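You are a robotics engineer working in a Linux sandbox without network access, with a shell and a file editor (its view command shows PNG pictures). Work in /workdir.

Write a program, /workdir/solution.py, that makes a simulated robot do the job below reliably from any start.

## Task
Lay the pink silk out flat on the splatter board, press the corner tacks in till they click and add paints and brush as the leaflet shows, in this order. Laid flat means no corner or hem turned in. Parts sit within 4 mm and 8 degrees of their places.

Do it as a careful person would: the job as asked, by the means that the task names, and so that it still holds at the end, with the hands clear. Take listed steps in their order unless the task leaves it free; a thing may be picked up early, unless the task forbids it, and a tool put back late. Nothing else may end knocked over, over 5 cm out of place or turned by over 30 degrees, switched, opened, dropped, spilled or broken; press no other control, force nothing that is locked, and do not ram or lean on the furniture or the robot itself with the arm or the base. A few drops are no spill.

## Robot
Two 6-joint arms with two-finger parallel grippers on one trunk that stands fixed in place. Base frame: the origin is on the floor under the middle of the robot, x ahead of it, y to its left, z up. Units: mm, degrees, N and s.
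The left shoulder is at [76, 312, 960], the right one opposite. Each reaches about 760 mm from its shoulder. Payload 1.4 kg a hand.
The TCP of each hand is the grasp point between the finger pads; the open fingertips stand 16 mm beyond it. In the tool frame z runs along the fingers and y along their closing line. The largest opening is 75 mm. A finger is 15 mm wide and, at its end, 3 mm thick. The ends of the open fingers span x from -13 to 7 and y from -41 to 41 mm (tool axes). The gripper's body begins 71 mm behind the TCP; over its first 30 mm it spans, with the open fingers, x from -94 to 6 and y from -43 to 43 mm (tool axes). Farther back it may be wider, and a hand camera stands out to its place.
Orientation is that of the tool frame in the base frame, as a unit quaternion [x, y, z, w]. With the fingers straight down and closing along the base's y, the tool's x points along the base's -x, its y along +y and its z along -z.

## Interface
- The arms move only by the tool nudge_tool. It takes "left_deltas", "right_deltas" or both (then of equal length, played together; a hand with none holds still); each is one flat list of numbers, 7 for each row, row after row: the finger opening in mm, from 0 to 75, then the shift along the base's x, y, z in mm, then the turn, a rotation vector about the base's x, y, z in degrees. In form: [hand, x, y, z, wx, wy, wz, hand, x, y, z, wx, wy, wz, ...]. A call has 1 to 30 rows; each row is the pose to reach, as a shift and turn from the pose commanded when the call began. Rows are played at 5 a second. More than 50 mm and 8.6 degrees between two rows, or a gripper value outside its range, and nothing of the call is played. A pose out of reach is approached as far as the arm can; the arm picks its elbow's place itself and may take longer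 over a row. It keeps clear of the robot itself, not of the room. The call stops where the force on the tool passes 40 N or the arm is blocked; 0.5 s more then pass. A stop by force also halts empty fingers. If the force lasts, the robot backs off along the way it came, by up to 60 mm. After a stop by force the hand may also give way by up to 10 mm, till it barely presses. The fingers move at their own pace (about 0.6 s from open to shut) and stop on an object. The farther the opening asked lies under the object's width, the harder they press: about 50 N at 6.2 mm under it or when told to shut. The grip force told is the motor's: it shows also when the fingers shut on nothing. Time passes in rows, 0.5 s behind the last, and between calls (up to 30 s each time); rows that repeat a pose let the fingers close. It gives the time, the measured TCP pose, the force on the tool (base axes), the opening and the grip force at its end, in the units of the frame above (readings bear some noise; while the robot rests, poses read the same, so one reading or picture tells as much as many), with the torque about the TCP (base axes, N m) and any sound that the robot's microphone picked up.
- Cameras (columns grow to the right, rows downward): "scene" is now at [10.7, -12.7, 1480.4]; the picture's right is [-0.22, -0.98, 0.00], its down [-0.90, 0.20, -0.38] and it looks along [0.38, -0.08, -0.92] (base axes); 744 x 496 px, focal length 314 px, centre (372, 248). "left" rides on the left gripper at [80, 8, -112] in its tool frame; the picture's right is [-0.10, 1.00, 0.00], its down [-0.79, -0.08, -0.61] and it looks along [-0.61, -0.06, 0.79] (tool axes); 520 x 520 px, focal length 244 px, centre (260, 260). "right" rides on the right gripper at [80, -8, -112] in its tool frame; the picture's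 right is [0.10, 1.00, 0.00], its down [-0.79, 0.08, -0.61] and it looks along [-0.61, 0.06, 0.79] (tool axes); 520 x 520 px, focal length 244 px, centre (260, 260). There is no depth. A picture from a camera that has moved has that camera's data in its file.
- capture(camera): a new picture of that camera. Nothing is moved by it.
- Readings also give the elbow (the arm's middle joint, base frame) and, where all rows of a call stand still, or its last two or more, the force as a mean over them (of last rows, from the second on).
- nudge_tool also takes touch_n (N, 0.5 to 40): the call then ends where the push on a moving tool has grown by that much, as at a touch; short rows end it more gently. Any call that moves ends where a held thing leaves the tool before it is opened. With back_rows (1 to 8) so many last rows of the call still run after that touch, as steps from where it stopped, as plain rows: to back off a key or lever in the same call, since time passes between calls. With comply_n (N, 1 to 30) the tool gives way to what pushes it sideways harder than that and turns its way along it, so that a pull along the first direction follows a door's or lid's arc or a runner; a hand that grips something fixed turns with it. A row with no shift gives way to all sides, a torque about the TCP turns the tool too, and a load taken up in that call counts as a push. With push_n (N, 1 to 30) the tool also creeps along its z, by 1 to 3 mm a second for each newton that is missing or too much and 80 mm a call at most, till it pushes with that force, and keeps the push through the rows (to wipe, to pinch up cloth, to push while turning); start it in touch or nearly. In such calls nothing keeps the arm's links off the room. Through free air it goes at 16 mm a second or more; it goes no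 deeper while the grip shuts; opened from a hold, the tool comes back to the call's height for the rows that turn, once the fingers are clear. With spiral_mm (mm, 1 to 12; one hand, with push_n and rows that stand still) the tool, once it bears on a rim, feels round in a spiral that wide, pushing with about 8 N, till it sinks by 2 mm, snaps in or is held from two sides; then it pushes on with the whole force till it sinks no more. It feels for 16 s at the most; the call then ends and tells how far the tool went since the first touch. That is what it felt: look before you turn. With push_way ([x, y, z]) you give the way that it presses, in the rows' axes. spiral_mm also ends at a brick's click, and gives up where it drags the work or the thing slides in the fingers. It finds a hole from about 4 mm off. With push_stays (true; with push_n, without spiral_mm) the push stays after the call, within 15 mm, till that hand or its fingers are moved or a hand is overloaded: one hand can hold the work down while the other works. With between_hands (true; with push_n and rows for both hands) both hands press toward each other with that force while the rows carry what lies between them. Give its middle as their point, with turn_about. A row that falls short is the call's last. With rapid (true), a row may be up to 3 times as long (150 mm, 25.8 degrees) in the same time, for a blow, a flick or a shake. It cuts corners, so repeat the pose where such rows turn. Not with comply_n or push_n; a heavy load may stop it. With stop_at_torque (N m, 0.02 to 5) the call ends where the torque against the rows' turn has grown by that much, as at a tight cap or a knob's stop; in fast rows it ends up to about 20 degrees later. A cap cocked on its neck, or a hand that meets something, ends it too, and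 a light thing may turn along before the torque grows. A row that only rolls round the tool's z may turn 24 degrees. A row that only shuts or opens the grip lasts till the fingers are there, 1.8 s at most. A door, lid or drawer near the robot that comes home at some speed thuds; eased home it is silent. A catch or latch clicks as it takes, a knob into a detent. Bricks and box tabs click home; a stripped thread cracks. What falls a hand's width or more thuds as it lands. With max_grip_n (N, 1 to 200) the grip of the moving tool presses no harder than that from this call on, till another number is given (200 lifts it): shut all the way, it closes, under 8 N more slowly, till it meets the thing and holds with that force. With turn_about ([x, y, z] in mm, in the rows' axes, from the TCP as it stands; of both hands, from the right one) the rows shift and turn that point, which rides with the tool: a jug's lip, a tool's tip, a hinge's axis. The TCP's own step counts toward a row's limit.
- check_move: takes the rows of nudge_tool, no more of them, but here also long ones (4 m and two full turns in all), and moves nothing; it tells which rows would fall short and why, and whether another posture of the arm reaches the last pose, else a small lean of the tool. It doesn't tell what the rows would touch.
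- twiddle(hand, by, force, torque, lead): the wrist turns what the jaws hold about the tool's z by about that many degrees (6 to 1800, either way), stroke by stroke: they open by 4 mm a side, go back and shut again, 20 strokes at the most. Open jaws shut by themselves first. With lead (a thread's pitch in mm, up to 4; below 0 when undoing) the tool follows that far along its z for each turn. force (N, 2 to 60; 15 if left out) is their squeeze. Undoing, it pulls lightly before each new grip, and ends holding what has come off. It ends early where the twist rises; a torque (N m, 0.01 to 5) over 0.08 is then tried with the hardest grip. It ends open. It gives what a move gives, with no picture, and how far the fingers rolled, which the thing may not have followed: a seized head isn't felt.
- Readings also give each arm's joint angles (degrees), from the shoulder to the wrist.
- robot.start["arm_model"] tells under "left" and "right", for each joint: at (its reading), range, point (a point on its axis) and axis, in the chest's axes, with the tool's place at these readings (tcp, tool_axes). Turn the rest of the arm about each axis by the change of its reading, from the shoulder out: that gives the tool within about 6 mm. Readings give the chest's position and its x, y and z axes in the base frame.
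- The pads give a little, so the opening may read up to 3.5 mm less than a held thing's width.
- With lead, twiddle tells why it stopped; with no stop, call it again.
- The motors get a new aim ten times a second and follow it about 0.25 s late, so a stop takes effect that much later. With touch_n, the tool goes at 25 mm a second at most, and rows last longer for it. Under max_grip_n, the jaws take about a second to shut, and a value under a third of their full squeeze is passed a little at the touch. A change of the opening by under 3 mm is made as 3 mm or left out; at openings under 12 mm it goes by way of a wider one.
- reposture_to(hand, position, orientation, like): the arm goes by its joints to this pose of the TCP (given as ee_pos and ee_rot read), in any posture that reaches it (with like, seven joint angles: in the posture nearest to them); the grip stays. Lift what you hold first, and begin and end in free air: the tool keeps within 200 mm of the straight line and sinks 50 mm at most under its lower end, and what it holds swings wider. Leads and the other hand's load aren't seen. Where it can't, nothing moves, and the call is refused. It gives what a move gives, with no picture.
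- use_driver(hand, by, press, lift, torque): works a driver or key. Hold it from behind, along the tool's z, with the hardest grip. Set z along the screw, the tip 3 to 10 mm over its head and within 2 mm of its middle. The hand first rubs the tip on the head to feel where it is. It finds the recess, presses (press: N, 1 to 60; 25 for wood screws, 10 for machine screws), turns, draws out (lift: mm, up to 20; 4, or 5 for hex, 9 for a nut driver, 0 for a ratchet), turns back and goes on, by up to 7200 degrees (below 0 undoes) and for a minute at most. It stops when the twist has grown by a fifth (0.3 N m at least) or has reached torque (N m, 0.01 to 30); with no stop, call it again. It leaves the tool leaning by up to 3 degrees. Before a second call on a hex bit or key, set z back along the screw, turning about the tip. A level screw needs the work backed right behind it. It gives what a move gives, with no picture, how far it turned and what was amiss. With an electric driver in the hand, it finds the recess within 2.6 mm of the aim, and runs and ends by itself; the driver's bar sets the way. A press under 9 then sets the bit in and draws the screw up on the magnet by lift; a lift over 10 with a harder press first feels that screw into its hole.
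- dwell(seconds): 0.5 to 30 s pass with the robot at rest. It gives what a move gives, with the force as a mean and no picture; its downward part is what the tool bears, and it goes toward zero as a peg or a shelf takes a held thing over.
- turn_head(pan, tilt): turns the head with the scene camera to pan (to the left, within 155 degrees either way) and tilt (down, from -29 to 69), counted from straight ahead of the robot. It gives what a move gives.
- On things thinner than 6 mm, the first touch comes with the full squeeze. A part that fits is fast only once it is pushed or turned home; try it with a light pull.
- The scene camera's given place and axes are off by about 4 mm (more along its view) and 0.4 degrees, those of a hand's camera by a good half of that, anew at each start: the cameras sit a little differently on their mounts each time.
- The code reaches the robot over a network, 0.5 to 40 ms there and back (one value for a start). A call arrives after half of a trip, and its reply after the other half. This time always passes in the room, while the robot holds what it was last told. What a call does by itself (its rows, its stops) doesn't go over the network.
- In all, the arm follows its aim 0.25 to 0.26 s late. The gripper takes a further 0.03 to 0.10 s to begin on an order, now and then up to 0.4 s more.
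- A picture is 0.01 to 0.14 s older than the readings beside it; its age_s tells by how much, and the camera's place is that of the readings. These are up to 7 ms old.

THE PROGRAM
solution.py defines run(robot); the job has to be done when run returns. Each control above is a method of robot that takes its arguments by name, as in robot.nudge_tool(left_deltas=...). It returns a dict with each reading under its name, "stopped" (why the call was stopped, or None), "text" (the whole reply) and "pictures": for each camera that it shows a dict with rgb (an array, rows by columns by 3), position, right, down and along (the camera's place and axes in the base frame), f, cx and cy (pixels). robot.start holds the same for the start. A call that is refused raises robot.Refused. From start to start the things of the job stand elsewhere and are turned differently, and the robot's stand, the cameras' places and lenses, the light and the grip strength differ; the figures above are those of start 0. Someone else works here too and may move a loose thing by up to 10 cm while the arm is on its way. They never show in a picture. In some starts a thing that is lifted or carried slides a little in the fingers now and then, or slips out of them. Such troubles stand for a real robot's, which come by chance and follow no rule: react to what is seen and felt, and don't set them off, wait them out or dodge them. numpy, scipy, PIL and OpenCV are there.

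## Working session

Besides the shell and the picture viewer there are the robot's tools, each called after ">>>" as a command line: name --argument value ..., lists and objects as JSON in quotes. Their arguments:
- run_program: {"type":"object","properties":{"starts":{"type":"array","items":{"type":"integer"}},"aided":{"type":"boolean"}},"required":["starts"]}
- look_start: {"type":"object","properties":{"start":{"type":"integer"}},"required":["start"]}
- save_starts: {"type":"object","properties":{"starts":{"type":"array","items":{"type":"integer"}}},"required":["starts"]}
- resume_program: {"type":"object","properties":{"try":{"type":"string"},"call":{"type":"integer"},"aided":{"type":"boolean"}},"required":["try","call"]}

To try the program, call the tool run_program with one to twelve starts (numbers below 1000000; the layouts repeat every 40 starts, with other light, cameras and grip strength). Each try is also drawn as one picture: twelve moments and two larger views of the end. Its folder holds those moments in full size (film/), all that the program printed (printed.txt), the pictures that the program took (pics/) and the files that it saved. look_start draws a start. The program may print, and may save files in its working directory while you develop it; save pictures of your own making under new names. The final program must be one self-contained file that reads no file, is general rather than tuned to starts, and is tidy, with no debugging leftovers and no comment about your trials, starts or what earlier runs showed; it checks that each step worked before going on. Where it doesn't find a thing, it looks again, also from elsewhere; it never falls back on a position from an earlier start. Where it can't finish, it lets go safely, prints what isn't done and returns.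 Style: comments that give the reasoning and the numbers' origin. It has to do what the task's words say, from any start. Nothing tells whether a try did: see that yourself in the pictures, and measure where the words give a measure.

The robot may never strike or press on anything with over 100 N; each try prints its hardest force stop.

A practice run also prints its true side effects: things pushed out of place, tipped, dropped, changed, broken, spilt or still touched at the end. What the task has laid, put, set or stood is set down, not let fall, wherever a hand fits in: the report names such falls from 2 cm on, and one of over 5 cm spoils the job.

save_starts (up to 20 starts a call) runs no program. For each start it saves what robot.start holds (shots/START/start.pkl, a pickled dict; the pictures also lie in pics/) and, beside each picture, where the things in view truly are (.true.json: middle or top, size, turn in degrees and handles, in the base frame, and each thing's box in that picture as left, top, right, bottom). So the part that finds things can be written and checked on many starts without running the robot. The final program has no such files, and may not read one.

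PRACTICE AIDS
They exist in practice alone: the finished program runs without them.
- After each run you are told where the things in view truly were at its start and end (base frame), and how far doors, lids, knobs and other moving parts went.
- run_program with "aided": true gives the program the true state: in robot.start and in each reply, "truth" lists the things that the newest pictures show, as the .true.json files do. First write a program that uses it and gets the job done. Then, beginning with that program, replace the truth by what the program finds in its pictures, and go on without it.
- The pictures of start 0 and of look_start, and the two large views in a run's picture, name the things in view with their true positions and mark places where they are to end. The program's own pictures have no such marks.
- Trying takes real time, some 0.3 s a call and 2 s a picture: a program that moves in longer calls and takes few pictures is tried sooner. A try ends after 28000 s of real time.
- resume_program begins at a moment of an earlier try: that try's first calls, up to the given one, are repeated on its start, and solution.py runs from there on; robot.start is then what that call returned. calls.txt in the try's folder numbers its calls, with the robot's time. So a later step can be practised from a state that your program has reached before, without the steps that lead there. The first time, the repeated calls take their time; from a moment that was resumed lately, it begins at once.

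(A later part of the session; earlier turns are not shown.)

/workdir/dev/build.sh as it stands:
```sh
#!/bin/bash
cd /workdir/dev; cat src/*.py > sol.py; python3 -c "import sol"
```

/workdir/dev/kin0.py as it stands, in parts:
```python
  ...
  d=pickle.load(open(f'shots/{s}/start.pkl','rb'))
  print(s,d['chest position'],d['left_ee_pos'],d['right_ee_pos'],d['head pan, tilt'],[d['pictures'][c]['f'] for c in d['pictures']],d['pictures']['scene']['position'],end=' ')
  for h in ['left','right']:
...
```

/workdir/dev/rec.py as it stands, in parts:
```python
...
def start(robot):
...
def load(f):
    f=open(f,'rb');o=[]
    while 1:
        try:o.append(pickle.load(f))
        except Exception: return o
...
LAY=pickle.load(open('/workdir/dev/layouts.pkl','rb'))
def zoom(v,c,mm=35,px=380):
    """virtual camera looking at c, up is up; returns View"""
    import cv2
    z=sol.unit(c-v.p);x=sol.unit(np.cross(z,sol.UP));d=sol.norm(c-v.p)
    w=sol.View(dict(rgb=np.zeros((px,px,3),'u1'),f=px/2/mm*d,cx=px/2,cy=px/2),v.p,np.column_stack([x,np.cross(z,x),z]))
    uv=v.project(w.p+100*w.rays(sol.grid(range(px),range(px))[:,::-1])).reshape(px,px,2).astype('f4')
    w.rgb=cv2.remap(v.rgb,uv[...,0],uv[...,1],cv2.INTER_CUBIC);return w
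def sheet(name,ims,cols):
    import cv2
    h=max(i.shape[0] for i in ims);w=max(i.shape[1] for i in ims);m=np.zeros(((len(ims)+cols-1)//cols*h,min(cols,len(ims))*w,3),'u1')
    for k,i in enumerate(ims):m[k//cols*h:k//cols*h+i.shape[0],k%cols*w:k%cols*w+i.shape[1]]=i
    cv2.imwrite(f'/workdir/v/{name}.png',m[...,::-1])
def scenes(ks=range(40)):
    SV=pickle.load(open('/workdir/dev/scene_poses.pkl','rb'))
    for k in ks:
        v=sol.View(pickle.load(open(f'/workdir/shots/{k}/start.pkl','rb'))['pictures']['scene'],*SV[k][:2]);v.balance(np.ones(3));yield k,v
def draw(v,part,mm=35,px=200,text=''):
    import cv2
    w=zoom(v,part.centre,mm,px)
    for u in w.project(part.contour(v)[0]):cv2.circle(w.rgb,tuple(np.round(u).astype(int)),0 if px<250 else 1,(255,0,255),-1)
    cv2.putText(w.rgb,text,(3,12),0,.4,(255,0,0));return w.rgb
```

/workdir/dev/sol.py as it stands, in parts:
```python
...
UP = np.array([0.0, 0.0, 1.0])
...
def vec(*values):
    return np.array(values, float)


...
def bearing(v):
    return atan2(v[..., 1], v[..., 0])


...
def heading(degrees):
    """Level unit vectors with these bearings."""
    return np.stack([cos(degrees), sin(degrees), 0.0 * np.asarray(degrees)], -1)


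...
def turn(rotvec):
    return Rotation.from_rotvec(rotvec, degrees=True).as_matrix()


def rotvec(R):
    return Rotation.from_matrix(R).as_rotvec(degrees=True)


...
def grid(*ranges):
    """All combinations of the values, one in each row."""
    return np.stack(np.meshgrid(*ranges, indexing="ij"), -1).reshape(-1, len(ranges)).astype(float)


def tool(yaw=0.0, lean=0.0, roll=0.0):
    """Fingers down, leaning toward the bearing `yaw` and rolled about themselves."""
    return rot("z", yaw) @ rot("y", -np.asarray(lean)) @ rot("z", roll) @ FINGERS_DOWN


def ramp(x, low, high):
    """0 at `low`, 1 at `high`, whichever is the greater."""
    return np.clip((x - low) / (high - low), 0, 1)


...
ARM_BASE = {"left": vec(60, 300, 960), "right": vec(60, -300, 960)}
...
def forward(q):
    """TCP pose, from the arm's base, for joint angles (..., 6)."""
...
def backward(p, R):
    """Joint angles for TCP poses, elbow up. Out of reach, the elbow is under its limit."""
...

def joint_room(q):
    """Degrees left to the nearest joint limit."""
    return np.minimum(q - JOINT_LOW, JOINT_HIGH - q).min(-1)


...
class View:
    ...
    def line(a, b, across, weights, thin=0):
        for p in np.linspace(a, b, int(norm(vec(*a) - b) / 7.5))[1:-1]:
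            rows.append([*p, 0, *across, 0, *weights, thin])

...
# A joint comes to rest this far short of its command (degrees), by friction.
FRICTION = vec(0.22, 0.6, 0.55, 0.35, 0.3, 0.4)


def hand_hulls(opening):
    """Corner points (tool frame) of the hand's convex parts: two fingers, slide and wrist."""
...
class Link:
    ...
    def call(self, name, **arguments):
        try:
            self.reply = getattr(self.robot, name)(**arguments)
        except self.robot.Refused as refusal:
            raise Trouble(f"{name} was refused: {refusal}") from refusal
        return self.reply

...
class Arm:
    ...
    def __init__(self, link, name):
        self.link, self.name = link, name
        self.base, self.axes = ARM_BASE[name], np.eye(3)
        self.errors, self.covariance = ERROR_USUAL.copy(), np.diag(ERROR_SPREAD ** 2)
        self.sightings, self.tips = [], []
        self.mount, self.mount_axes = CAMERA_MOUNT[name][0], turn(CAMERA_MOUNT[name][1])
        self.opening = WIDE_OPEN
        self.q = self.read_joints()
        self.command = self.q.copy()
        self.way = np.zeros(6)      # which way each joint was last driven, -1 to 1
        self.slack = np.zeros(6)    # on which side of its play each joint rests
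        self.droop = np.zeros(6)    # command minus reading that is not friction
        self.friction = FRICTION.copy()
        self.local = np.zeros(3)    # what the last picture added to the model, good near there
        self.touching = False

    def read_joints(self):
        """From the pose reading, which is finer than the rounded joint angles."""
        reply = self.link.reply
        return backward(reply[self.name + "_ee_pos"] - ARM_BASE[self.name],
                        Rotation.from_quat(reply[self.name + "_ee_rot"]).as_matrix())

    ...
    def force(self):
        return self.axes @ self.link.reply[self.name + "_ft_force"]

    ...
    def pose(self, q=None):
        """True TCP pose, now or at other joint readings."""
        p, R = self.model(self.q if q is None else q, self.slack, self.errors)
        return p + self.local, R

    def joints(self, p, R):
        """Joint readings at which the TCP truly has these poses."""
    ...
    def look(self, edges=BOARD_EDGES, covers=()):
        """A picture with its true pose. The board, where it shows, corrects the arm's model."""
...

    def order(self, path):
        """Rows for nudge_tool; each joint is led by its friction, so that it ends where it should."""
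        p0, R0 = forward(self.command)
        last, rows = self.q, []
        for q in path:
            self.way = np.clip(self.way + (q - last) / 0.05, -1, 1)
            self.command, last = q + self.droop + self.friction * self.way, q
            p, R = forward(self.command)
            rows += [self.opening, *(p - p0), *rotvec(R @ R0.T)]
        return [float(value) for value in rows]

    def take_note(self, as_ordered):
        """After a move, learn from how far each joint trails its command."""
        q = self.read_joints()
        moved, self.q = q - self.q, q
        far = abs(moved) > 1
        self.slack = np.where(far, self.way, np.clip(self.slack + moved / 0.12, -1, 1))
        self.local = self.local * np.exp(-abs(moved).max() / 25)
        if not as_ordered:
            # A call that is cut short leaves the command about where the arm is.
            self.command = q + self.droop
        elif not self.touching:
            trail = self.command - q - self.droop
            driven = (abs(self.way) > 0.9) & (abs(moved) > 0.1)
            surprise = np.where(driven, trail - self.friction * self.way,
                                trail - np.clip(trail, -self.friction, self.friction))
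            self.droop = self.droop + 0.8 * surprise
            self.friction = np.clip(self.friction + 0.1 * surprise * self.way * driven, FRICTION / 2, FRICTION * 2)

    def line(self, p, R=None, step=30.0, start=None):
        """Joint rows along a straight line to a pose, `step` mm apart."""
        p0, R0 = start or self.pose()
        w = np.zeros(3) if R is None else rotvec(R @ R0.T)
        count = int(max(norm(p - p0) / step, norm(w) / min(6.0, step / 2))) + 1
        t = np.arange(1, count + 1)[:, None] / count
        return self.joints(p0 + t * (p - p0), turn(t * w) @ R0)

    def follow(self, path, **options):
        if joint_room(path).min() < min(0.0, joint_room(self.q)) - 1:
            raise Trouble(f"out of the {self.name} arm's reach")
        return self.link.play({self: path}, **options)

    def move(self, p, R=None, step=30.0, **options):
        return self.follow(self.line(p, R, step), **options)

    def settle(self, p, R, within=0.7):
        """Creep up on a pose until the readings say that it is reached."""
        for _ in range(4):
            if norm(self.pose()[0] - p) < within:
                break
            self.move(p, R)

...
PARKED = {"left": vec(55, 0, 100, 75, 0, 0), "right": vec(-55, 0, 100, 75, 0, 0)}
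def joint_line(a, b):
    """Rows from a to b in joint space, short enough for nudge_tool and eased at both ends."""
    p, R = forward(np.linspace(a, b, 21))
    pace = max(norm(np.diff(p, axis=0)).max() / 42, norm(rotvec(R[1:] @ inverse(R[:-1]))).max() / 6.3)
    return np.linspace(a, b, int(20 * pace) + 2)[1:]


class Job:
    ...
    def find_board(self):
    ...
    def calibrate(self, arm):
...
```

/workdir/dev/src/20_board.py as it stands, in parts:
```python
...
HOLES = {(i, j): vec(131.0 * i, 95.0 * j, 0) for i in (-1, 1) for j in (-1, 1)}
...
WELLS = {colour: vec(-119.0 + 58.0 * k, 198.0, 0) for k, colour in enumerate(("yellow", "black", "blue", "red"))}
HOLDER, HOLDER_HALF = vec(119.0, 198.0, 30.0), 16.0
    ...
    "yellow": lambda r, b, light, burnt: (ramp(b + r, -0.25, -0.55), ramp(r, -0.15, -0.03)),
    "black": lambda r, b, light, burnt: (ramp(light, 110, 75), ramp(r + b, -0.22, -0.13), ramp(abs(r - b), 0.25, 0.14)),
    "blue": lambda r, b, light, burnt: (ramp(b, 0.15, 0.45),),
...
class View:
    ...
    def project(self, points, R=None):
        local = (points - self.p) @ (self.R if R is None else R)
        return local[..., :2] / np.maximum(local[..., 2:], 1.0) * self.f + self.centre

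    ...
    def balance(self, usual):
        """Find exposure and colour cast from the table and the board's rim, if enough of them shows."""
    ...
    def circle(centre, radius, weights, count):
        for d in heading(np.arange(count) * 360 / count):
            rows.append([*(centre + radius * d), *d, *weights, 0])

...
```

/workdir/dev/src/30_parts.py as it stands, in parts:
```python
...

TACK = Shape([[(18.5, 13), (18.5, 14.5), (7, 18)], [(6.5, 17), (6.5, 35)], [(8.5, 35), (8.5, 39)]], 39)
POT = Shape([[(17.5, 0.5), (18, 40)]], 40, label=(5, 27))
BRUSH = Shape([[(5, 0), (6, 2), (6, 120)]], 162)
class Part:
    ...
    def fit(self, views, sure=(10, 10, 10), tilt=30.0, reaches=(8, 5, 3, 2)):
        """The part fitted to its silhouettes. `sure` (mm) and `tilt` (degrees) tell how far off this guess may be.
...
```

View /workdir/v/a.png

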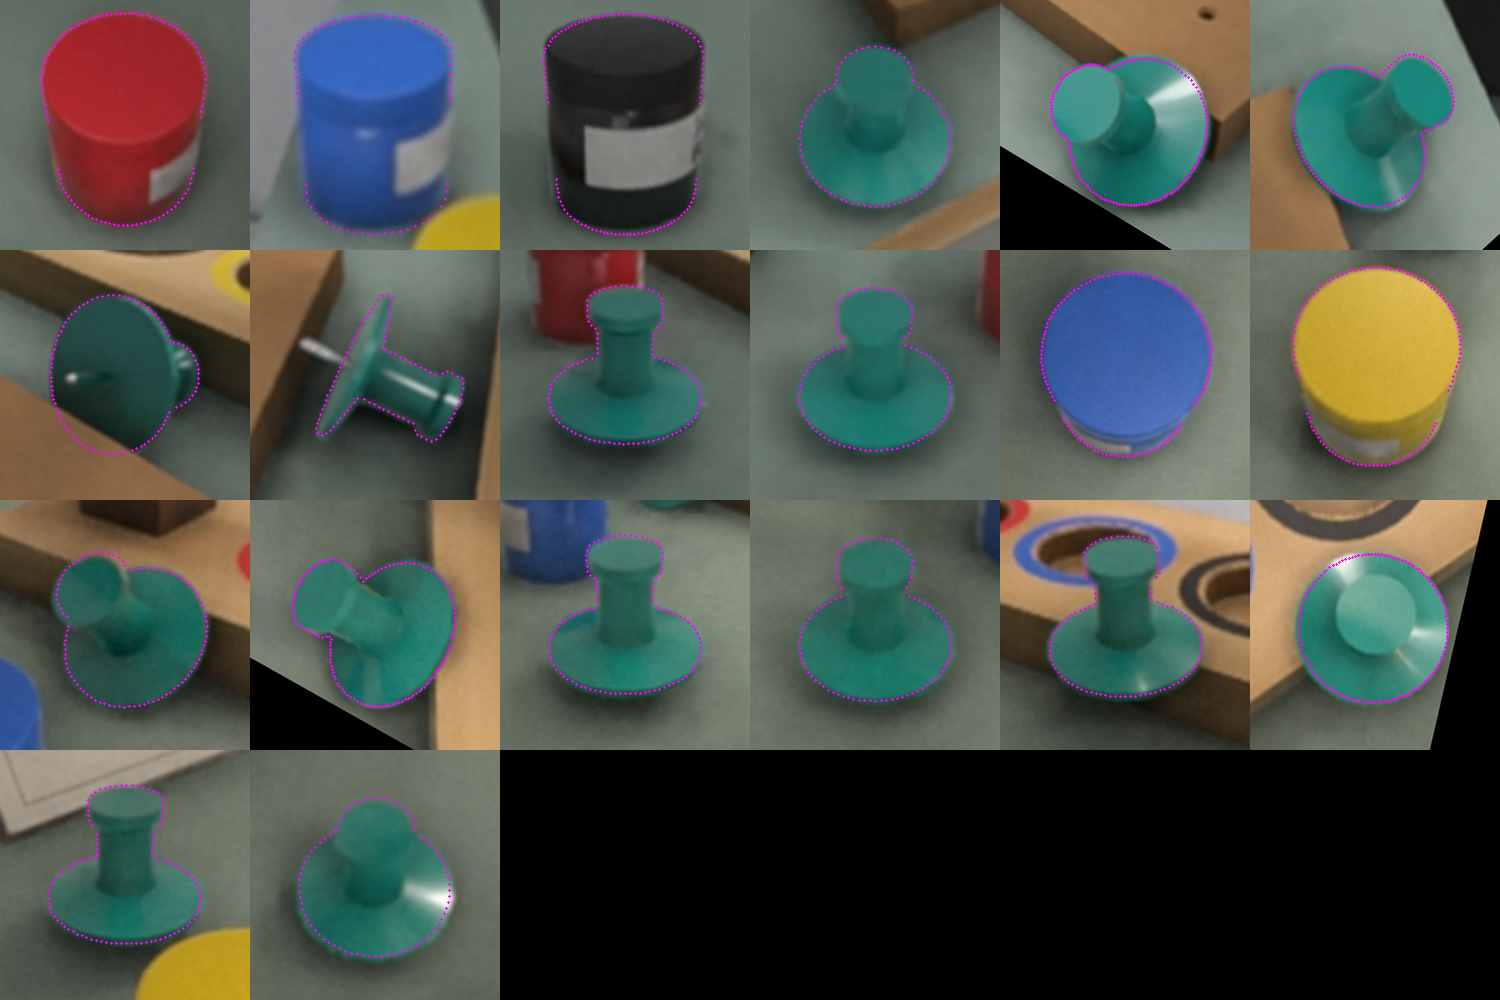

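```bash
cd /workdir && python3 - <<'E'
p='dev/src/20_board.py';s=open(p).read()
s=s.replace('''(ramp(light, 110, 75), ramp(r + b, -0.22, -0.13), ramp(abs(r - b), 0.25, 0.14)),''','''(ramp(light + 50 * ramp(r + b, -0.13, -0.22), 110, 75),
                                         ramp(abs(r - b), 0.25, 0.14)),''')
open(p,'w').write(s)
p='dev/src/30_parts.py';s=open(p).read()
s=s.replace("[[(18.5, 13), (18.5, 14.5), (7, 18)], [(6.5, 17), (6.5, 35)], [(8.5, 35), (8.5, 39)]]","[[(18.7, 13.3), (18.7, 14.9), (7, 18.5)], [(6.2, 17), (6.2, 35)], [(8.3, 35.3), (8.3, 39.2)]]")
open(p,'w').write(s)
E
dev/build.sh; python3 - <<'E'
import sys;sys.path.insert(0,'dev');import rec;from sol import *
V=rec.old();ims=[]
for v in V.values():v.balance(np.ones(3))
C=heading(np.arange(0,360,15))
def ov(k,c,mm,P):
    w=rec.zoom(V[k],c,mm,300)
    for u in w.project(P):cv2.circle(w.rgb,tuple(np.round(u).astype(int)),1,(0,255,255),-1)
    ims.append(w.rgb)
for k in((27,29),(27,30),(27,17),(27,18),(22,30)):ov(k,HOLDER-UP*12,32,np.vstack([HOLDER+C*6.5,HOLDER+C*9,HOLDER+grid((-16,16),(-16,16),(0,-30))]))
for k,c in(((27,29),'red'),((27,30),'blue'),((27,32),'yellow')):ov(k,WELLS[c],30,np.vstack([WELLS[c]+C*21,WELLS[c]+C*19-UP*8]))
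for k in((27,33),(22,33)):ov(k,HOLES[-1,1],10,np.vstack([HOLES[-1,1]+C*4,HOLES[-1,1]+C[::2]*1.5-UP*3]))
for r in(22,27):
    B,T=rec.LAY[r];t=[t for t in T if 'white' in t['name']][0];c=np.array(t['centre'])-B;ax=heading(t['yaw']+90)
    vs=[V[r,i] for i in(14,15,16)];p=Part(BRUSH,'white',c-81*ax,ax).fit(vs);print(p.centre-c,bearing(p.axis)-t['yaw']-90,p.axis[2],p.quality)
    ims+=[rec.draw(v,p,95,300) for v in vs[:2+(r==27)]]
rec.sheet('a',ims,5)
E
```

```text
[ 0.3 -0.5 -0.7] -0.02828059431793406 -0.001456417001770546 0.8333333333333334
[ 0.5 -0.4 -0.5] 0.4886528881000771 0.0005277963920142849 0.7288888888888889
```

View /workdir/v/a.png

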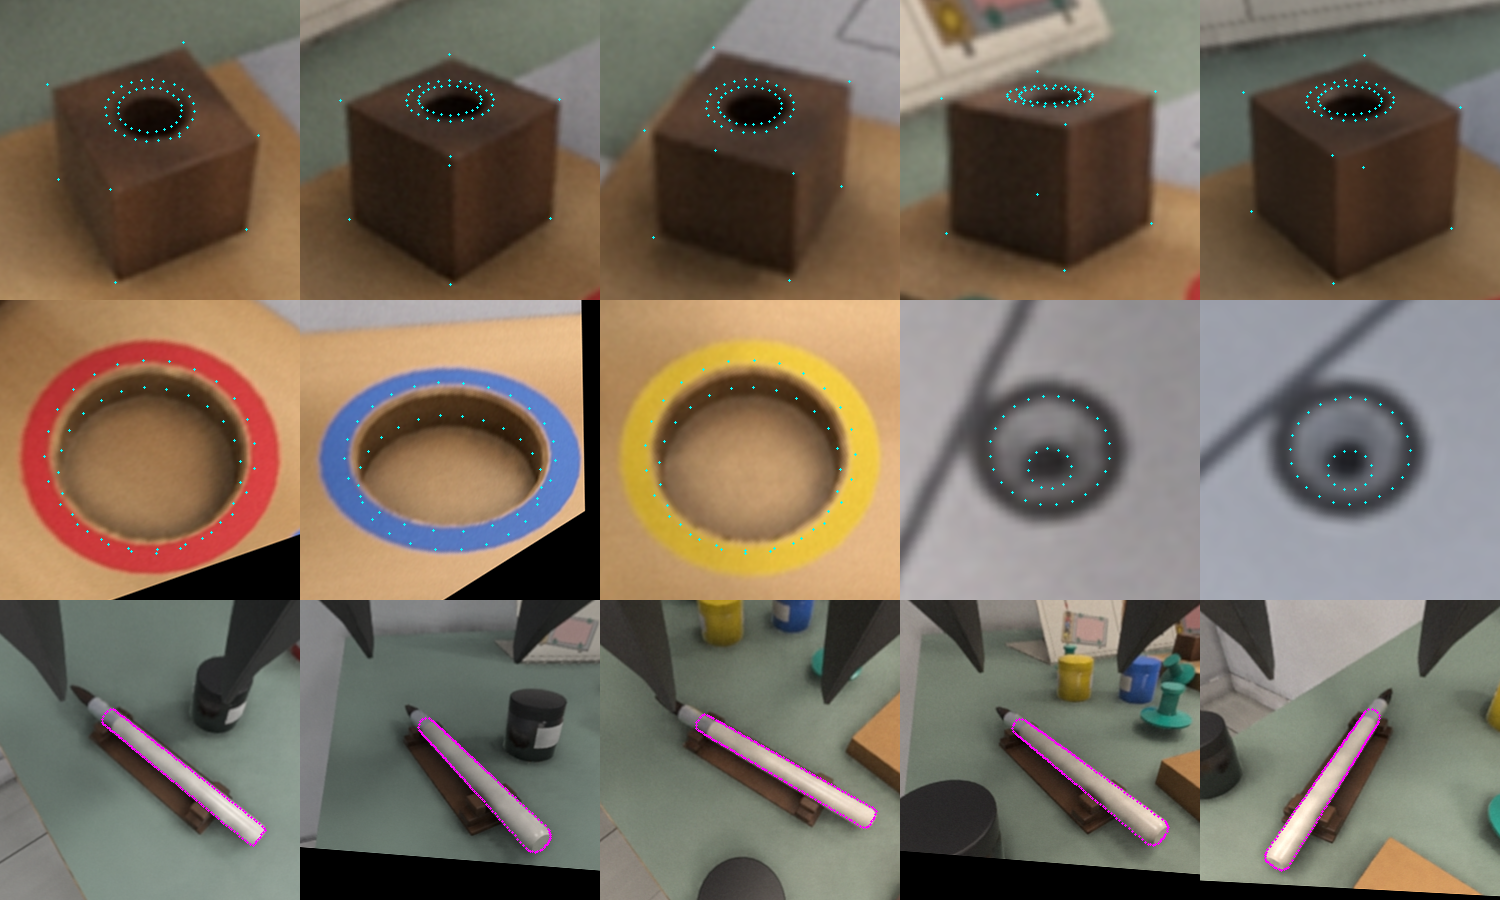

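```bash
cd /workdir
cat > dev/t_stiff.py <<'E'
import sys,glob;sys.path.insert(0,'/workdir/dev');import rec;from sol import *
np.set_printoptions(precision=2)
for d in sys.argv[1:]:
    L=rec.load(d+'/replies.pkl');X=[];Y=[]
    for h in HANDS:
        rd=lambda r:(np.array(r[h+'_ee_pos'])-ARM_BASE[h],Rotation.from_quat(r[h+'_ee_rot']).as_matrix())
        p,R=rd(L[0][3]);x=[];y=[]
        for n,name,kw,r in L[1:]:
            if name=='nudge_tool' and h+'_deltas' in kw:
                if r['stopped'] or 'reach' in r['text']:break
                e=kw[h+'_deltas'][-6:];p=p+e[:3];R=turn(e[3:])@R;q=backward(*rd(r));P,Q=forward(q+np.vstack([np.zeros(6),np.eye(6)*.01]))
                Jp=(P[1:]-P[0])/np.radians(.01)/1000;Jw=rotvec(Q[1:]@Q[0].T)/.01
                x.append(backward(p,R)-q);y.append(-(Jp@r[h+'_ft_force']+Jw@r[h+'_wrist_torque']))
        if len(x)>5:X+=list(x-np.mean(x,0));Y+=list(y-np.mean(y,0))
    X=np.array(X);Y=np.array(Y);print(d[-12:],len(X),'Nm/deg',(X*Y).sum(0)/(X*X).sum(0),'corr',(X*Y).sum(0)/np.sqrt((X*X).sum(0)*(Y*Y).sum(0)),'inv',(Y*Y).sum(0)/(X*Y).sum(0))
E
python3 dev/t_stiff.py runs/011_start* runs/009_start*
```

```text
s/011_start1 151 Nm/deg [ 0.31  0.35  0.71 -0.03  0.02  0.06] corr [ 0.28  0.47  0.55 -0.03  0.08  0.3 ] inv [  3.99   1.61   2.35 -22.58   3.94   0.68]
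/011_start41 155 Nm/deg [ 0.3   0.37  0.71 -0.12  0.02  0.06] corr [ 0.26  0.44  0.55 -0.14  0.07  0.31] inv [ 4.52  1.91  2.34 -5.83  4.37  0.64]
/011_start81 155 Nm/deg [0.21 0.26 0.46 0.01 0.07 0.03] corr [0.2  0.34 0.42 0.01 0.21 0.13] inv [ 5.13  2.2   2.55 74.86  1.6   1.52]
s/009_start1 223 Nm/deg [0.13 0.71 0.66 0.15 0.07 0.04] corr [0.17 0.75 0.56 0.33 0.26 0.21] inv [4.2  1.27 2.08 1.34 1.05 0.88]
s/009_start9 150 Nm/deg [0.09 0.7  0.6  0.23 0.06 0.04] corr [0.16 0.76 0.61 0.56 0.19 0.26] inv [3.65 1.21 1.61 0.74 1.76 0.64]
```

```bash
cd /workdir && cat > solution.py <<'E'
import sys,os,pickle; sys.path.insert(0,'/workdir/dev')
import rec,sol
from sol import *
def run(robot):
    robot=rec.start(robot);log=sol.log
    j=Job(robot);j.find_board();a=j.right;j.calibrate(a);D=[]
    for c,yaw,lean in((vec(100,-60,0),20,35),(vec(0,-60,0),95,35),(vec(-100,-60,0),0,0)):
        R=tool(yaw,lean);p=c-R@vec(6,0,17);a.opening=0
        a.follow(joint_line(a.q,a.joints(p+UP*60,R)));a.look();a.move(p+UP*8,R);a.settle(p+UP*8,R);a.touching=True
        a.move(p-UP*2,R,step=5)
        for k in range(12):
            D.append((a.q,a.command,j.link.reply['right_ft_force'],j.link.reply['right_wrist_torque']))
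            if k%3==0:log(k,a.pose()[0]-p,a.force,a.command-a.q)
            if a.force[2]>27:break
            P,Q=forward(a.q+np.vstack([np.zeros(6),np.eye(6)*.01]));J=(P[1:]-P[0])/np.radians(.01)/1000
            p0,R0=forward(a.command);a.command=a.command+J@vec(0,0,-3)/vec(1.4,1.4,1.4,.7,.5,.5);p1,R1=forward(a.command)
            r=j.link.call('nudge_tool',right_deltas=[float(x) for t in(.5,1) for x in [0,*(p1-p0)*t,*rotvec(R1@R0.T)*t]]);a.q=a.read_joints()
            if r['stopped']:a.take_note(False);break
        log('last',a.pose()[0]-p,a.force,a.command-a.q)
        p0,R0=forward(a.command);a.command=a.q+a.droop;p1,R1=forward(a.command)
        j.link.call('nudge_tool',right_deltas=[float(x) for t in np.arange(1,9)/8 for x in [0,*(p1-p0)*t,*rotvec(R1@R0.T)*t]]);a.q=a.read_joints();log('eased',a.pose()[0]-p,a.force)
        a.move(p+UP*8,R);a.move(p,R,step=5)
        for k in range(3):
            j.link.call('nudge_tool',right_deltas=[0.]*70,push_n=25,push_way=[0,0,-1]);a.q=a.read_joints();log('push_n',a.pose()[0]-p,rotvec(a.pose()[1]@R.T),a.force)
        j.link.call('dwell',seconds=.5);a.take_note(False);log('after',a.pose()[0]-p,a.force)
        a.move(p+UP*60,R);log('up',a.pose()[0]-p,a.force,a.command-a.q);a.touching=False;a.move(p+UP*70,R);a.move(p+UP*60,R)
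    a.follow(joint_line(a.q,PARKED['right']))
    a=j.left;a.follow(joint_line(a.q,backward(vec(380,250,880)-ARM_BASE['left'],tool())));rng=np.random.default_rng(0);C=[]
    while len(C)<160:
        p=vec(rng.uniform(140,300),rng.uniform(0,480),rng.uniform(770,850));R=tool(rng.uniform(-130,130),rng.uniform(-30,40));q=backward(p-ARM_BASE['left'],R)
        if joint_room(q)<-8:continue
        P,Q=forward(np.linspace(a.command,q,9));r=robot.check_move(left_deltas=[float(x) for k in range(1,9) for x in [40,*(P[k]-P[0]),*rotvec(Q[k]@Q[0].T)]]);C.append((np.linspace(a.command,q,9),r['text']))
    pickle.dump((D,C),open('d.pkl','wb'))
E
```

```text
(no output)
```

>>> run_program --starts '[3]' --aided true

```text
start 3: the program crashed; ended at 58 s after 43 calls; force stops 0; side effects: none; picture: runs/013_start3/film.png
truly, at the start (base frame, mm): pink silk middle [463.0, -341.0, 757.0], its own corners [[489.0, -279.0, 740.0], [502.0, -409.0, 740.0], [393.0, -441.0, 740.0], [397.0, -228.0, 742.0]], 43% lying open; splatter board top [500.0, -40.0, 760.0], turned -90.0 degrees; red paint pot middle [424.0, 469.0, 760.0], turned -141.0 degrees; blue paint pot middle [670.0, 321.0, 760.0], turned -173.0 degrees; black paint pot middle [632.0, 267.0, 760.0], turned 178.0 degrees; yellow paint pot middle [562.0, 277.0, 760.0], turned 43.0 degrees; white splatter brush middle [567.0, 410.0, 754.0], turned -73.0 degrees; silk tack middle [335.0, 411.0, 759.0], turned -41.0 degrees; silk tack middle [298.0, 291.0, 759.0], turned -117.0 degrees; silk tack middle [536.0, 213.0, 757.0], turned -102.0 degrees; silk tack middle [494.0, 288.0, 759.0], turned -62.0 degrees; tack block middle [390.0, 305.0, 749.0], turned -90.0 degrees; brush rest middle [561.0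, 409.0, 747.0], turned -73.0 degrees
truly, at the end (base frame, mm): pink silk middle [463.0, -341.0, 757.0], its own corners [[489.0, -279.0, 740.0], [502.0, -409.0, 740.0], [393.0, -441.0, 740.0], [397.0, -228.0, 742.0]], 43% lying open; splatter board top [500.0, -40.0, 760.0], turned -90.0 degrees; red paint pot middle [424.0, 469.0, 760.0], turned -141.0 degrees; blue paint pot middle [670.0, 321.0, 760.0], turned -173.0 degrees; black paint pot middle [632.0, 267.0, 760.0], turned 178.0 degrees; yellow paint pot middle [562.0, 277.0, 760.0], turned 43.0 degrees; white splatter brush middle [567.0, 410.0, 754.0], turned -73.0 degrees; silk tack middle [335.0, 411.0, 759.0], turned -41.0 degrees; silk tack middle [298.0, 291.0, 759.0], turned -117.0 degrees; silk tack middle [536.0, 213.0, 757.0], turned -102.0 degrees; silk tack middle [494.0, 288.0, 759.0], turned -62.0 degrees; tack block middle [390.0, 305.0, 749.0], turned -90.0 degrees; splatter board leaflet middle [839.0, 130.0, 873.0], turned -100.0 degrees; brush rest middle [561.0, 409.0, 747.0], turned -73.0 degrees
Traceback (most recent call last):
  File "/workdir/dev/sol.py", line 686, in call
    self.reply = getattr(self.robot, name)(**arguments)
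                 ~~~~~~~~~~~~~~~~~~~~~~~~~^^^^^^^^^^^^^
  File "/workdir/dev/rec.py", line 12, in f
    r=getattr(s._r,name)(**kw);s.truth=r.get('truth',s.truth);s.t=r.get('t',s.t)
Refused: row 1 steps farther than a row can; nothing moved

The above exception was the direct cause of the following exception:

Traceback (most recent call last):
  File "solution.py", line 9, in run
    a.follow(joint_line(a.q,a.joints(p+UP*60,R)));a.look();a.move(p+UP*8,R);a.settle(p+UP*8,R);a.touching=True
                                                           ~~~~~~^^^^^^^^^^
  File "/workdir/dev/sol.py", line 874, in move
    return self.follow(self.line(p, R, step), **options)
           ~~~~~~~~~~~^^^^^^^^^^^^^^^^^^^^^^^^^^^^^^^^^^
  File "/workdir/dev/sol.py", line 871, in follow
    return self.link.play({self: path}, **options)
           ~~~~~~~~~~~~~~^^^^^^^^^^^^^^^^^^^^^^^^^
  File "/workdir/dev/sol.py", line 698, in play
    reply = self.call("nudge_tool", **orders, **options)
  File "/workdir/dev/sol.py", line 688, in call
    raise Trouble(f"{name} was refused: {refusal}") from refusal
sol.Trouble: nudge_tool was refused: row 1 steps farther than a row can; nothing moved
```

```bash
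cd /workdir; dev/o 013 330; sed -n 22,43p runs/013_start3/calls.txt | cut -d' ' -f2 | tr '\n' ' '
```

```text
== 013_start3
[23 32s] 0 [0.4 0.3 1.7] [-0.9 -1.6 2.5] [0. 1.1 0.1 -0.4 -0. 0.1]
[26 35s] 3 [-0.8 0.2 -0.2] [-5.1 -2.7 13. ] [-0. 4.6 2. 0.9 0. 0.1]
[29 38s] 6 [-1.9 -0.4 -2.3] [-8.1 -4.4 24.7] [0. 8.3 3.2 3. 0.1 0.1]
[30 39s] last [-2.2 -0.6 -2.8] [-8. -2.9 27.3] [0. 9.3 4.2 3. 0.1 0.1]
[31 41s] eased [-0.5 -0.3 4.6] [-4. -1.6 0.7]
[34 45s] push_n [1.5 0.3 -0.9] [-0.3 -0.2 -0.1] [-15.1 -5.9 21.8]
[35 48s] push_n [1.6 0.3 -1.4] [-0.3 0.1 -0.1] [-17.3 -6.1 24.5]
[36 50s] push_n [1.7 0.3 -1.4] [-0.3 0.2 -0.1] [-18.5 -6.8 24.5]
[37 51s] after [1.6 0.5 -1.5] [-18.3 -6.2 25.4]
[38 52s] up [0.5 0. -0. ] [2.1 0.3 2.5] [-0.1 -5.5 -6. 11.2 0.4 0.1]
31.0 31.9 32.9 34.0 34.9 35.9 36.8 37.8 38.7 40.9 41.6 42.5 45.1 47.6 50.1 51.2 52.3 53.5 54.4 57.8 57.8 
```

```bash
cd /workdir && python3 - <<'E'
import sys;sys.path.insert(0,'dev');import rec;from sol import *
np.set_printoptions(precision=2)
L={r[0]:r[3] for r in rec.load('runs/013_start3/replies.pkl')}
q=backward(np.array(L[30]['right_ee_pos'])-ARM_BASE['right'],Rotation.from_quat(L[30]['right_ee_rot']).as_matrix())
P,Q=forward(q+np.vstack([np.zeros(6),np.eye(6)*.01]));P=P+Q@vec(6,0,17);J=(P[1:]-P[0])/np.radians(.01)/1000
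print(q,J@-vec(-7.1,-1.3,24.8)/vec(1,8.2,4.1,3.4,1,1));print(L[30]['text']);print([t for t in L[20]['truth'] if 'leaflet' in t['name']],[t for t in rec.LAY[26][1] if 'leaflet' in t['name']])
p='dev/src/10_geometry.py';s=open(p).read()
s=s.replace('''def joint_room(q):''','''def levers(q):
    """The torque (N m) that each joint needs for one newton at the TCP along x, y and z."""
    p = forward(q + np.vstack([np.zeros(6), np.eye(6) * 0.01]))[0]
    return (p[1:] - p[0]) / np.radians(0.01) / 1000


def joint_room(q):''')
open(p,'w').write(s)
p='dev/src/40_arm.py';s=open(p).read()
s=s.replace('''FRICTION = vec(0.22, 0.6, 0.55, 0.35, 0.3, 0.4)
''','''FRICTION = vec(0.22, 0.6, 0.55, 0.35, 0.3, 0.4)
# N m for each degree that a joint's command leads its reading, measured by pressing on the board.
STIFFNESS = vec(1.4, 1.4, 1.4, 0.7, 0.7, 0.7)
''')
s=s.replace('''        self.touching = False

    def read''','''        self.push = np.zeros(3)     # the force that the hand is to put on its work by the end of the next move
        self.pushed = np.zeros(3)
        self.touching = False
        self.held = None            # the part in the fingers, in the tool frame
        self.gain = np.ones(3)

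    def read''')
a=s.index('    def order(self');b=s.index('    def line(self')
s=s[:a]+'''    def order(self, path):
        """Rows for nudge_tool. Each joint is led by its friction and by what it needs for the push.

        A command that simply lay deeper would also push sideways, as the arm is much stiffer along itself.
        """
        p0, R0 = forward(self.command)
        last, rows = self.q, []
        for q, push in zip(path, np.linspace(self.pushed, self.push, len(path) + 1)[1:]):
            self.way = np.clip(self.way + (q - last) / 0.05, -1, 1)
            self.command, last = q + self.droop + self.friction * self.way + levers(q) @ push / STIFFNESS, q
            p, R = forward(self.command)
            rows += [self.opening, *(p - p0), *rotvec(R @ R0.T)]
        self.pushed = self.push
        return [float(value) for value in rows]

    def take_note(self, as_ordered):
        """After a move, learn from how far each joint trails its command."""
        q = self.read_joints()
        moved, self.q = q - self.q, q
        far = abs(moved) > 1
        self.slack = np.where(far, self.way, np.clip(self.slack + moved / 0.12, -1, 1))
        self.local = self.local * np.exp(-abs(moved).max() / 25)
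        if not as_ordered:
            # A call that is cut short leaves the command about where the arm is.
            self.command, self.push, self.pushed = q + self.droop, np.zeros(3), np.zeros(3)
        elif not self.touching:
            trail = self.command - q - self.droop
            driven = (abs(self.way) > 0.9) & (abs(moved) > 0.1)
            surprise = np.where(driven, trail - self.friction * self.way,
                                trail - np.clip(trail, -self.friction, self.friction))
            # Weight explains up to a degree. Beyond that the command itself was not where it was thought to be.
            usual = np.clip(surprise, -1, 1)
            self.command = self.command - (surprise - usual)
            self.droop = self.droop + 0.8 * usual
            self.friction = np.clip(self.friction + 0.1 * usual * self.way * driven, FRICTION / 2, FRICTION * 2)

'''+s[b:]
open(p,'w').write(s)
E
dev/build.sh; cat > solution.py <<'E'
import sys,os,pickle; sys.path.insert(0,'/workdir/dev')
import rec,sol
from sol import *
def run(robot):
    robot=rec.start(robot);log=sol.log
    j=Job(robot);j.find_board();a=j.right;j.calibrate(a);D=[]
    for c,yaw,lean in((vec(100,-60,0),20,35),(vec(-40,-100,0),95,35),(vec(-100,-60,0),0,0)):
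        R=tool(yaw,lean);p=c-R@vec(6,0,17);a.opening=0
        a.follow(joint_line(a.q,a.joints(p+UP*60,R)));a.look();a.move(p+UP*8,R);a.settle(p+UP*8,R);a.touching=True
        a.move(p,R,step=5)
        for F in (3,6,12,20,28):
            a.push=-UP*F;a.follow(np.tile(a.joints(p-UP*(1+.15*F),R),(4,1)))
            D.append((a.q,a.command,j.link.reply['right_ft_force'],j.link.reply['right_wrist_torque']));log(F,a.pose()[0]-p,a.force,a.command-a.q)
        a.push=0*UP;a.follow(np.tile(a.joints(p,R),(8,1)));log('eased',a.pose()[0]-p,a.force)
        a.touching=False;a.move(p+UP*60,R)
    a.follow(joint_line(a.q,PARKED['right']))
    a=j.left;a.follow(joint_line(a.q,backward(vec(380,250,880)-ARM_BASE['left'],tool())));rng=np.random.default_rng(0);C=[]
    while len(C)<160:
        p=vec(rng.uniform(140,300),rng.uniform(0,480),rng.uniform(770,850));R=tool(rng.uniform(-130,130),rng.uniform(-30,40));q=backward(p-ARM_BASE['left'],R)
        if joint_room(q)<0:continue
        P,Q=forward(np.linspace(a.command,q,9));r=robot.check_move(left_deltas=[float(x) for k in range(1,9) for x in [40,*(P[k]-P[0]),*rotvec(Q[k]@Q[0].T)]]);C.append((np.linspace(a.command,q,9),r['text']))
    pickle.dump((D,C),open('d.pkl','wb'))
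E
```

```text
[21.1  58.34 69.79 18.24 -1.74 -0.12] [-0.73  1.5   1.4   0.23 -0.11  0.03]
t: 38.7
left_ee_pos: [203.1, 504.7, 999.0]
left_ee_rot: [-0.464, 0.884, 0.02, 0.043]
left_ft_force: [0.2, 0.1, -0.3]
left_wrist_torque: [0.02, 0.01, -0.02]
left_gripper_width: 75.1
left_grasp_force: 0.0
left_joint angles: [-55.3, -0.1, 0.0, 99.7, 75.0, 89.7, 0.1]
left_elbow: [71.1, 316.1, 1223.8]
right_ee_pos: [594.4, -99.1, 770.1]
right_ee_rot: [-0.17, 0.942, 0.039, 0.287]
right_ft_force: [-8.0, -2.9, 27.3]
right_wrist_torque: [0.02, 0.03, 0.04]
right_gripper_width: 0.0
right_grasp_force: 41.3
right_joint angles: [21.1, 58.3, 0.0, 69.9, 18.1, 91.8, 0.1]
right_elbow: [287.9, -212.1, 1098.9]
right joints allow a turn about the tool's z of: [120.0, -120.0]
chest position: [-0.6, -0.1, 960.0]
chest axes: [[1.0, 0.0, 0.0008], [0.0, 1.0, 0.0], [-0.0008, 0.0, 1.0]]
head pan, tilt: [0.0, 57.9]
[{'name': 'splatter board leaflet', 'centre': [839.0, 130.0, 873.0], 'size': [420.0, 193.0, 265.0], 'yaw': -100.0, 'tilt': 0, 'foot_top_z': [740.0, 1005.0]}] [{'name': 'splatter board leaflet', 'centre': [676.0, 86.0, 873.0], 'size': [420.0, 193.0, 265.0], 'yaw': -101.0, 'tilt': 0, 'foot_top_z': [740.0, 1005.0], 'box': [154, 282, 393, 504]}]
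```

>>> run_program --starts '[3]' --aided true

```text
start 3: the program ran to its end; ended at 86 s after 217 calls; force stops 0; side effects: none; picture: runs/014_start3/film.png
truly, at the start (base frame, mm): pink silk middle [463.0, -341.0, 757.0], its own corners [[489.0, -279.0, 740.0], [502.0, -409.0, 740.0], [393.0, -441.0, 740.0], [397.0, -228.0, 742.0]], 43% lying open; splatter board top [500.0, -40.0, 760.0], turned -90.0 degrees; red paint pot middle [424.0, 469.0, 760.0], turned -141.0 degrees; blue paint pot middle [670.0, 321.0, 760.0], turned -173.0 degrees; black paint pot middle [632.0, 267.0, 760.0], turned 178.0 degrees; yellow paint pot middle [562.0, 277.0, 760.0], turned 43.0 degrees; white splatter brush middle [567.0, 410.0, 754.0], turned -73.0 degrees; silk tack middle [335.0, 411.0, 759.0], turned -41.0 degrees; silk tack middle [298.0, 291.0, 759.0], turned -117.0 degrees; silk tack middle [536.0, 213.0, 757.0], turned -102.0 degrees; silk tack middle [494.0, 288.0, 759.0], turned -62.0 degrees; tack block middle [390.0, 305.0, 749.0], turned -90.0 degrees; brush rest middle [561.0, 409.0, 747.0], turned -73.0 degrees
truly, at the end (base frame, mm): pink silk middle [463.0, -341.0, 757.0], its own corners [[489.0, -279.0, 740.0], [502.0, -409.0, 740.0], [393.0, -441.0, 740.0], [397.0, -228.0, 742.0]], 43% lying open; splatter board top [500.0, -40.0, 760.0], turned -90.0 degrees; red paint pot middle [424.0, 469.0, 760.0], turned -141.0 degrees; blue paint pot middle [670.0, 321.0, 760.0], turned -173.0 degrees; black paint pot middle [632.0, 267.0, 760.0], turned 178.0 degrees; white splatter brush middle [567.0, 410.0, 754.0], turned -73.0 degrees; silk tack middle [335.0, 411.0, 759.0], turned -41.0 degrees; silk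 tack middle [298.0, 291.0, 759.0], turned -117.0 degrees; silk tack middle [536.0, 213.0, 757.0], turned -102.0 degrees; silk tack middle [494.0, 288.0, 759.0], turned -62.0 degrees; tack block middle [390.0, 305.0, 749.0], turned -90.0 degrees; brush rest middle [561.0, 409.0, 747.0], turned -73.0 degrees
```

```bash
cd /workdir && dev/o 014 200; python3 - <<'E'
import sys,pickle,re,collections;sys.path.insert(0,'dev');from sol import *
np.set_printoptions(precision=2,suppress=True)
D,C=pickle.load(open('runs/014_start3/d.pkl','rb'))
for g in range(3):
    X=[];Y=[]
    for q,c,f,t in D[5*g:5*g+5]:
        P,Q=forward(q+np.vstack([np.zeros(6),np.eye(6)*.01]));X.append(c-q);Y.append(-(levers(q)@f+rotvec(Q[1:]@Q[0].T)/.01@t))
    X=np.array(X)-np.mean(X,0);Y=np.array(Y)-np.mean(Y,0);print((X*Y).sum(0)/(X*X).sum(0),np.ptp(X,axis=0))
print(collections.Counter(re.sub(r'[-\d.]+','#',t)[:200] for q,t in C).most_common(6))
E
```

```text
== 014_start3
[25 34s] 3 [-0.1 0.2 1.1] [-1.5 -0.3 6.9] [-0.1 2.4 0.5 -0.1 0.3 0.3]
[26 35s] 6 [-0.4 -0.1 0.1] [-4.9 -1.2 9.1] [-0.1 3.6 1. 0.2 0.2 0.3]
[27 36s] 12 [-1. -0.4 -1.1] [-6.4 -1.7 18. ] [-0.1 6. 2.5 1. -0.2 0.2]
[28 38s] 20 [-2.1 -0.2 -3. ] [-9.9 -3.6 26.9] [-0.2 9.1 3.6 2. -0.2 -0.2]
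[29 39s] 28 [-6.6 -2.4 -11.8] [-11.9 -5.5 33.5] [-0.1 11.9 4.7 3.3 -0.1 -0.4]
[30 41s] eased [0.5 0.3 2.2] [-3.7 -1.6 -0.3]
[37 50s] 3 [-0.9 0.4 0.4] [-1.2 -0.4 3.8] [0.1 1.9 0.6 -0.2 -0.7 0.1]
[38 51s] 6 [-1.2 0.6 -0.1] [-0.6 -1.2 6.6] [0.3 2.5 0.7 -1. -1.4 0.3]
[39 52s] 12 [-1.7 0.9 -0.8] [-0.8 -3.3 15.3] [0.6 4.3 2.4 -0.8 -2.6 0.3]
[40 54s] 20 [-2.5 0.2 -1.9] [-1.1 -4.1 22.4] [1.1 6.8 3.1 -0.2 -4.2 0.1]
[41 55s] 28 [-6.6 -1. -6.8] [-1.1 -5.3 28.7] [1.4 8.1 4. -1.4 -5.8 0.3]
[42 57s] eased [-0.8 0.9 0.4] [2.1 -0.8 -0.6]
[49 66s] 3 [-0.6 -0.3 -0.3] [-1.1 -1.4 4.3] [-0.1 1.4 -0. -0.8 0.4 0.3]
[50 67s] 6 [-0.9 -0.5 -1. ] [2.3 0.2 6.1] [-0.1 1.3 1. -0.9 0.2 0.2]
[51 69s] 12 [-1.6 -0.3 -1. ] [-0.4 -0.6 12.4] [0. 3.9 2. -1.7 -0.1 0.1]
[52 70s] 20 [-1.8 -0.4 -1.5] [1.2 -0.2 20.6] [0. 6.2 2.9 -2.3 -0.7 -0.3]
[53 71s] 28 [-4.1 -1. -3.2] [2.3 -0.1 28.7] [0.2 8.3 3.8 -3.3 -1.2 -0.4]
[54 74s] eased [-0.8 0.1 -0.1] [1. 0.2 -1.2]
[ 1.64  1.35  1.22  0.04 -0.3   0.19] [0.15 9.5  4.21 3.33 0.47 0.7 ]
[ 1.35  1.54  1.36  0.03  0.19 -0.16] [1.36 6.17 3.4  1.25 5.07 0.21]
[0.38 1.31 1.39 0.27 0.18 0.09] [0.23 6.99 3.82 2.45 1.59 0.71]
[('every row is in reach', 99), ("left hand would fall short: row #, # (row #: the arm would meet the robot's body; short by # mm and # degrees; no clear posture reaches the last pose from here)", 21), ("left hand would fall short: row # (row #: the arm would meet the robot's body; short by # mm and # degrees; no clear posture reaches the last pose from here)", 17), ("left hand would fall short: row # (row #: the arm would meet the robot's body; short by # mm and # degrees; no clear posture reaches the last pose from here; it does with the tool turned by [#, #, #] ", 16), ("left hand would fall short: row #, # (row #: the arm would meet the robot's body; short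 by # mm and # degrees; no clear posture reaches the last pose from here; it does with the tool turned by [#, #, ", 4), ("left hand would fall short: row #, #, # (row #: the arm would meet the robot's body; short by # mm and # degrees; no clear posture reaches the last pose from here)", 2)]
```

```bash
cd /workdir && python3 - <<'E'
import sys;sys.path.insert(0,'dev');import rec;from sol import *
np.set_printoptions(precision=2)
L={r[0]:r[3] for r in rec.load('runs/014_start3/replies.pkl')}
for n in(1,24,26,27,28,29,30,40,41,52,53):
    r=L[n];q=backward(np.array(r['right_ee_pos'])-ARM_BASE['right'],Rotation.from_quat(r['right_ee_rot']).as_matrix())
    print(n,r['chest position'],r['chest axes'][0],r['right_ee_pos'],r['right_joint angles'],q,r['right_wrist_torque'])
E
```

```text
1 [-0.0, 0.1, 959.7] [1.0, 0.0, 0.0] [271.1, -17.1, 975.9] [47.8, 24.4, 0.0, 75.8, 79.8, 89.6, 47.6] [ 47.76  24.43  75.78  79.76   0.49 -47.53] [-0.03, -0.02, 0.03]
24 [-0.1, 0.1, 959.7] [1.0, 0.0, 0.0001] [596.9, -98.7, 775.1] [21.0, 58.1, 0.0, 69.1, 18.7, 91.6, 0.2] [21.03 58.11 69.15 18.72 -1.67 -0.15] [0.01, 0.03, 0.01]
26 [-0.2, 0.1, 959.7] [1.0, 0.0, 0.0003] [596.5, -99.9, 773.3] [20.8, 58.2, 0.0, 69.3, 18.6, 91.3, -0.1] [20.87 58.28 69.16 18.77 -1.41  0.02] [-0.01, -0.02, 0.0]
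27 [-0.4, 0.1, 959.7] [1.0, 0.0, 0.0005] [595.8, -100.2, 772.1] [20.9, 58.3, 0.0, 69.5, 18.5, 91.4, -0.1] [20.89 58.33 69.31 18.7  -1.48  0.13] [0.02, 0.03, -0.03]
28 [-0.7, 0.1, 960.0] [1.0, 0.0, 0.0008] [594.3, -99.0, 770.2] [21.1, 58.5, 0.0, 69.4, 18.7, 91.5, 0.0] [21.06 58.47 69.43 18.67 -1.53 -0.02] [-0.01, 0.05, 0.07]
29 [-0.8, 0.1, 960.0] [1.0, 0.0, 0.0009] [590.1, -102.2, 761.4] [20.9, 58.9, 0.0, 70.4, 18.2, 91.5, 0.1] [20.88 58.97 70.23 18.35 -1.4   0.04] [0.03, -0.06, 0.03]
30 [0.1, 0.0, 960.2] [1.0, 0.0, 0.0] [598.2, -98.7, 777.6] [21.0, 58.1, 0.0, 68.5, 19.3, 91.6, 0.1] [20.97 58.15 68.47 19.37 -1.65 -0.11] [0.06, -0.06, 0.01]
40 [-0.2, 0.0, 960.2] [1.0, 0.0, 0.0004] [458.3, -144.2, 771.4] [13.0, 44.9, 0.0, 92.9, 38.4, 54.2, -80.2] [13.03 44.86 93.01 38.31 35.75 80.17] [0.05, -0.04, 0.03]
41 [-0.3, 0.0, 960.2] [1.0, 0.0, 0.0005] [454.9, -145.2, 766.9] [12.7, 46.0, 0.0, 92.3, 39.5, 53.4, -80.3] [12.66 46.01 92.29 39.5  36.66 80.29] [0.09, -0.13, 0.06]
52 [-0.1, 0.1, 960.2] [1.0, 0.0, 0.0002] [403.7, -101.3, 774.3] [27.6, 49.7, 0.0, 81.8, 50.5, 91.0, 26.5] [ 27.62  49.71  81.78  50.57  -1.01 -26.49] [0.02, -0.18, 0.04]
53 [-0.2, 0.1, 960.2] [1.0, 0.0, 0.0004] [401.3, -102.5, 772.6] [27.5, 50.0, 0.0, 81.9, 50.8, 90.7, 26.4] [ 27.51  49.94  81.94  50.79  -0.7  -26.38] [0.0, -0.24, 0.04]
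```

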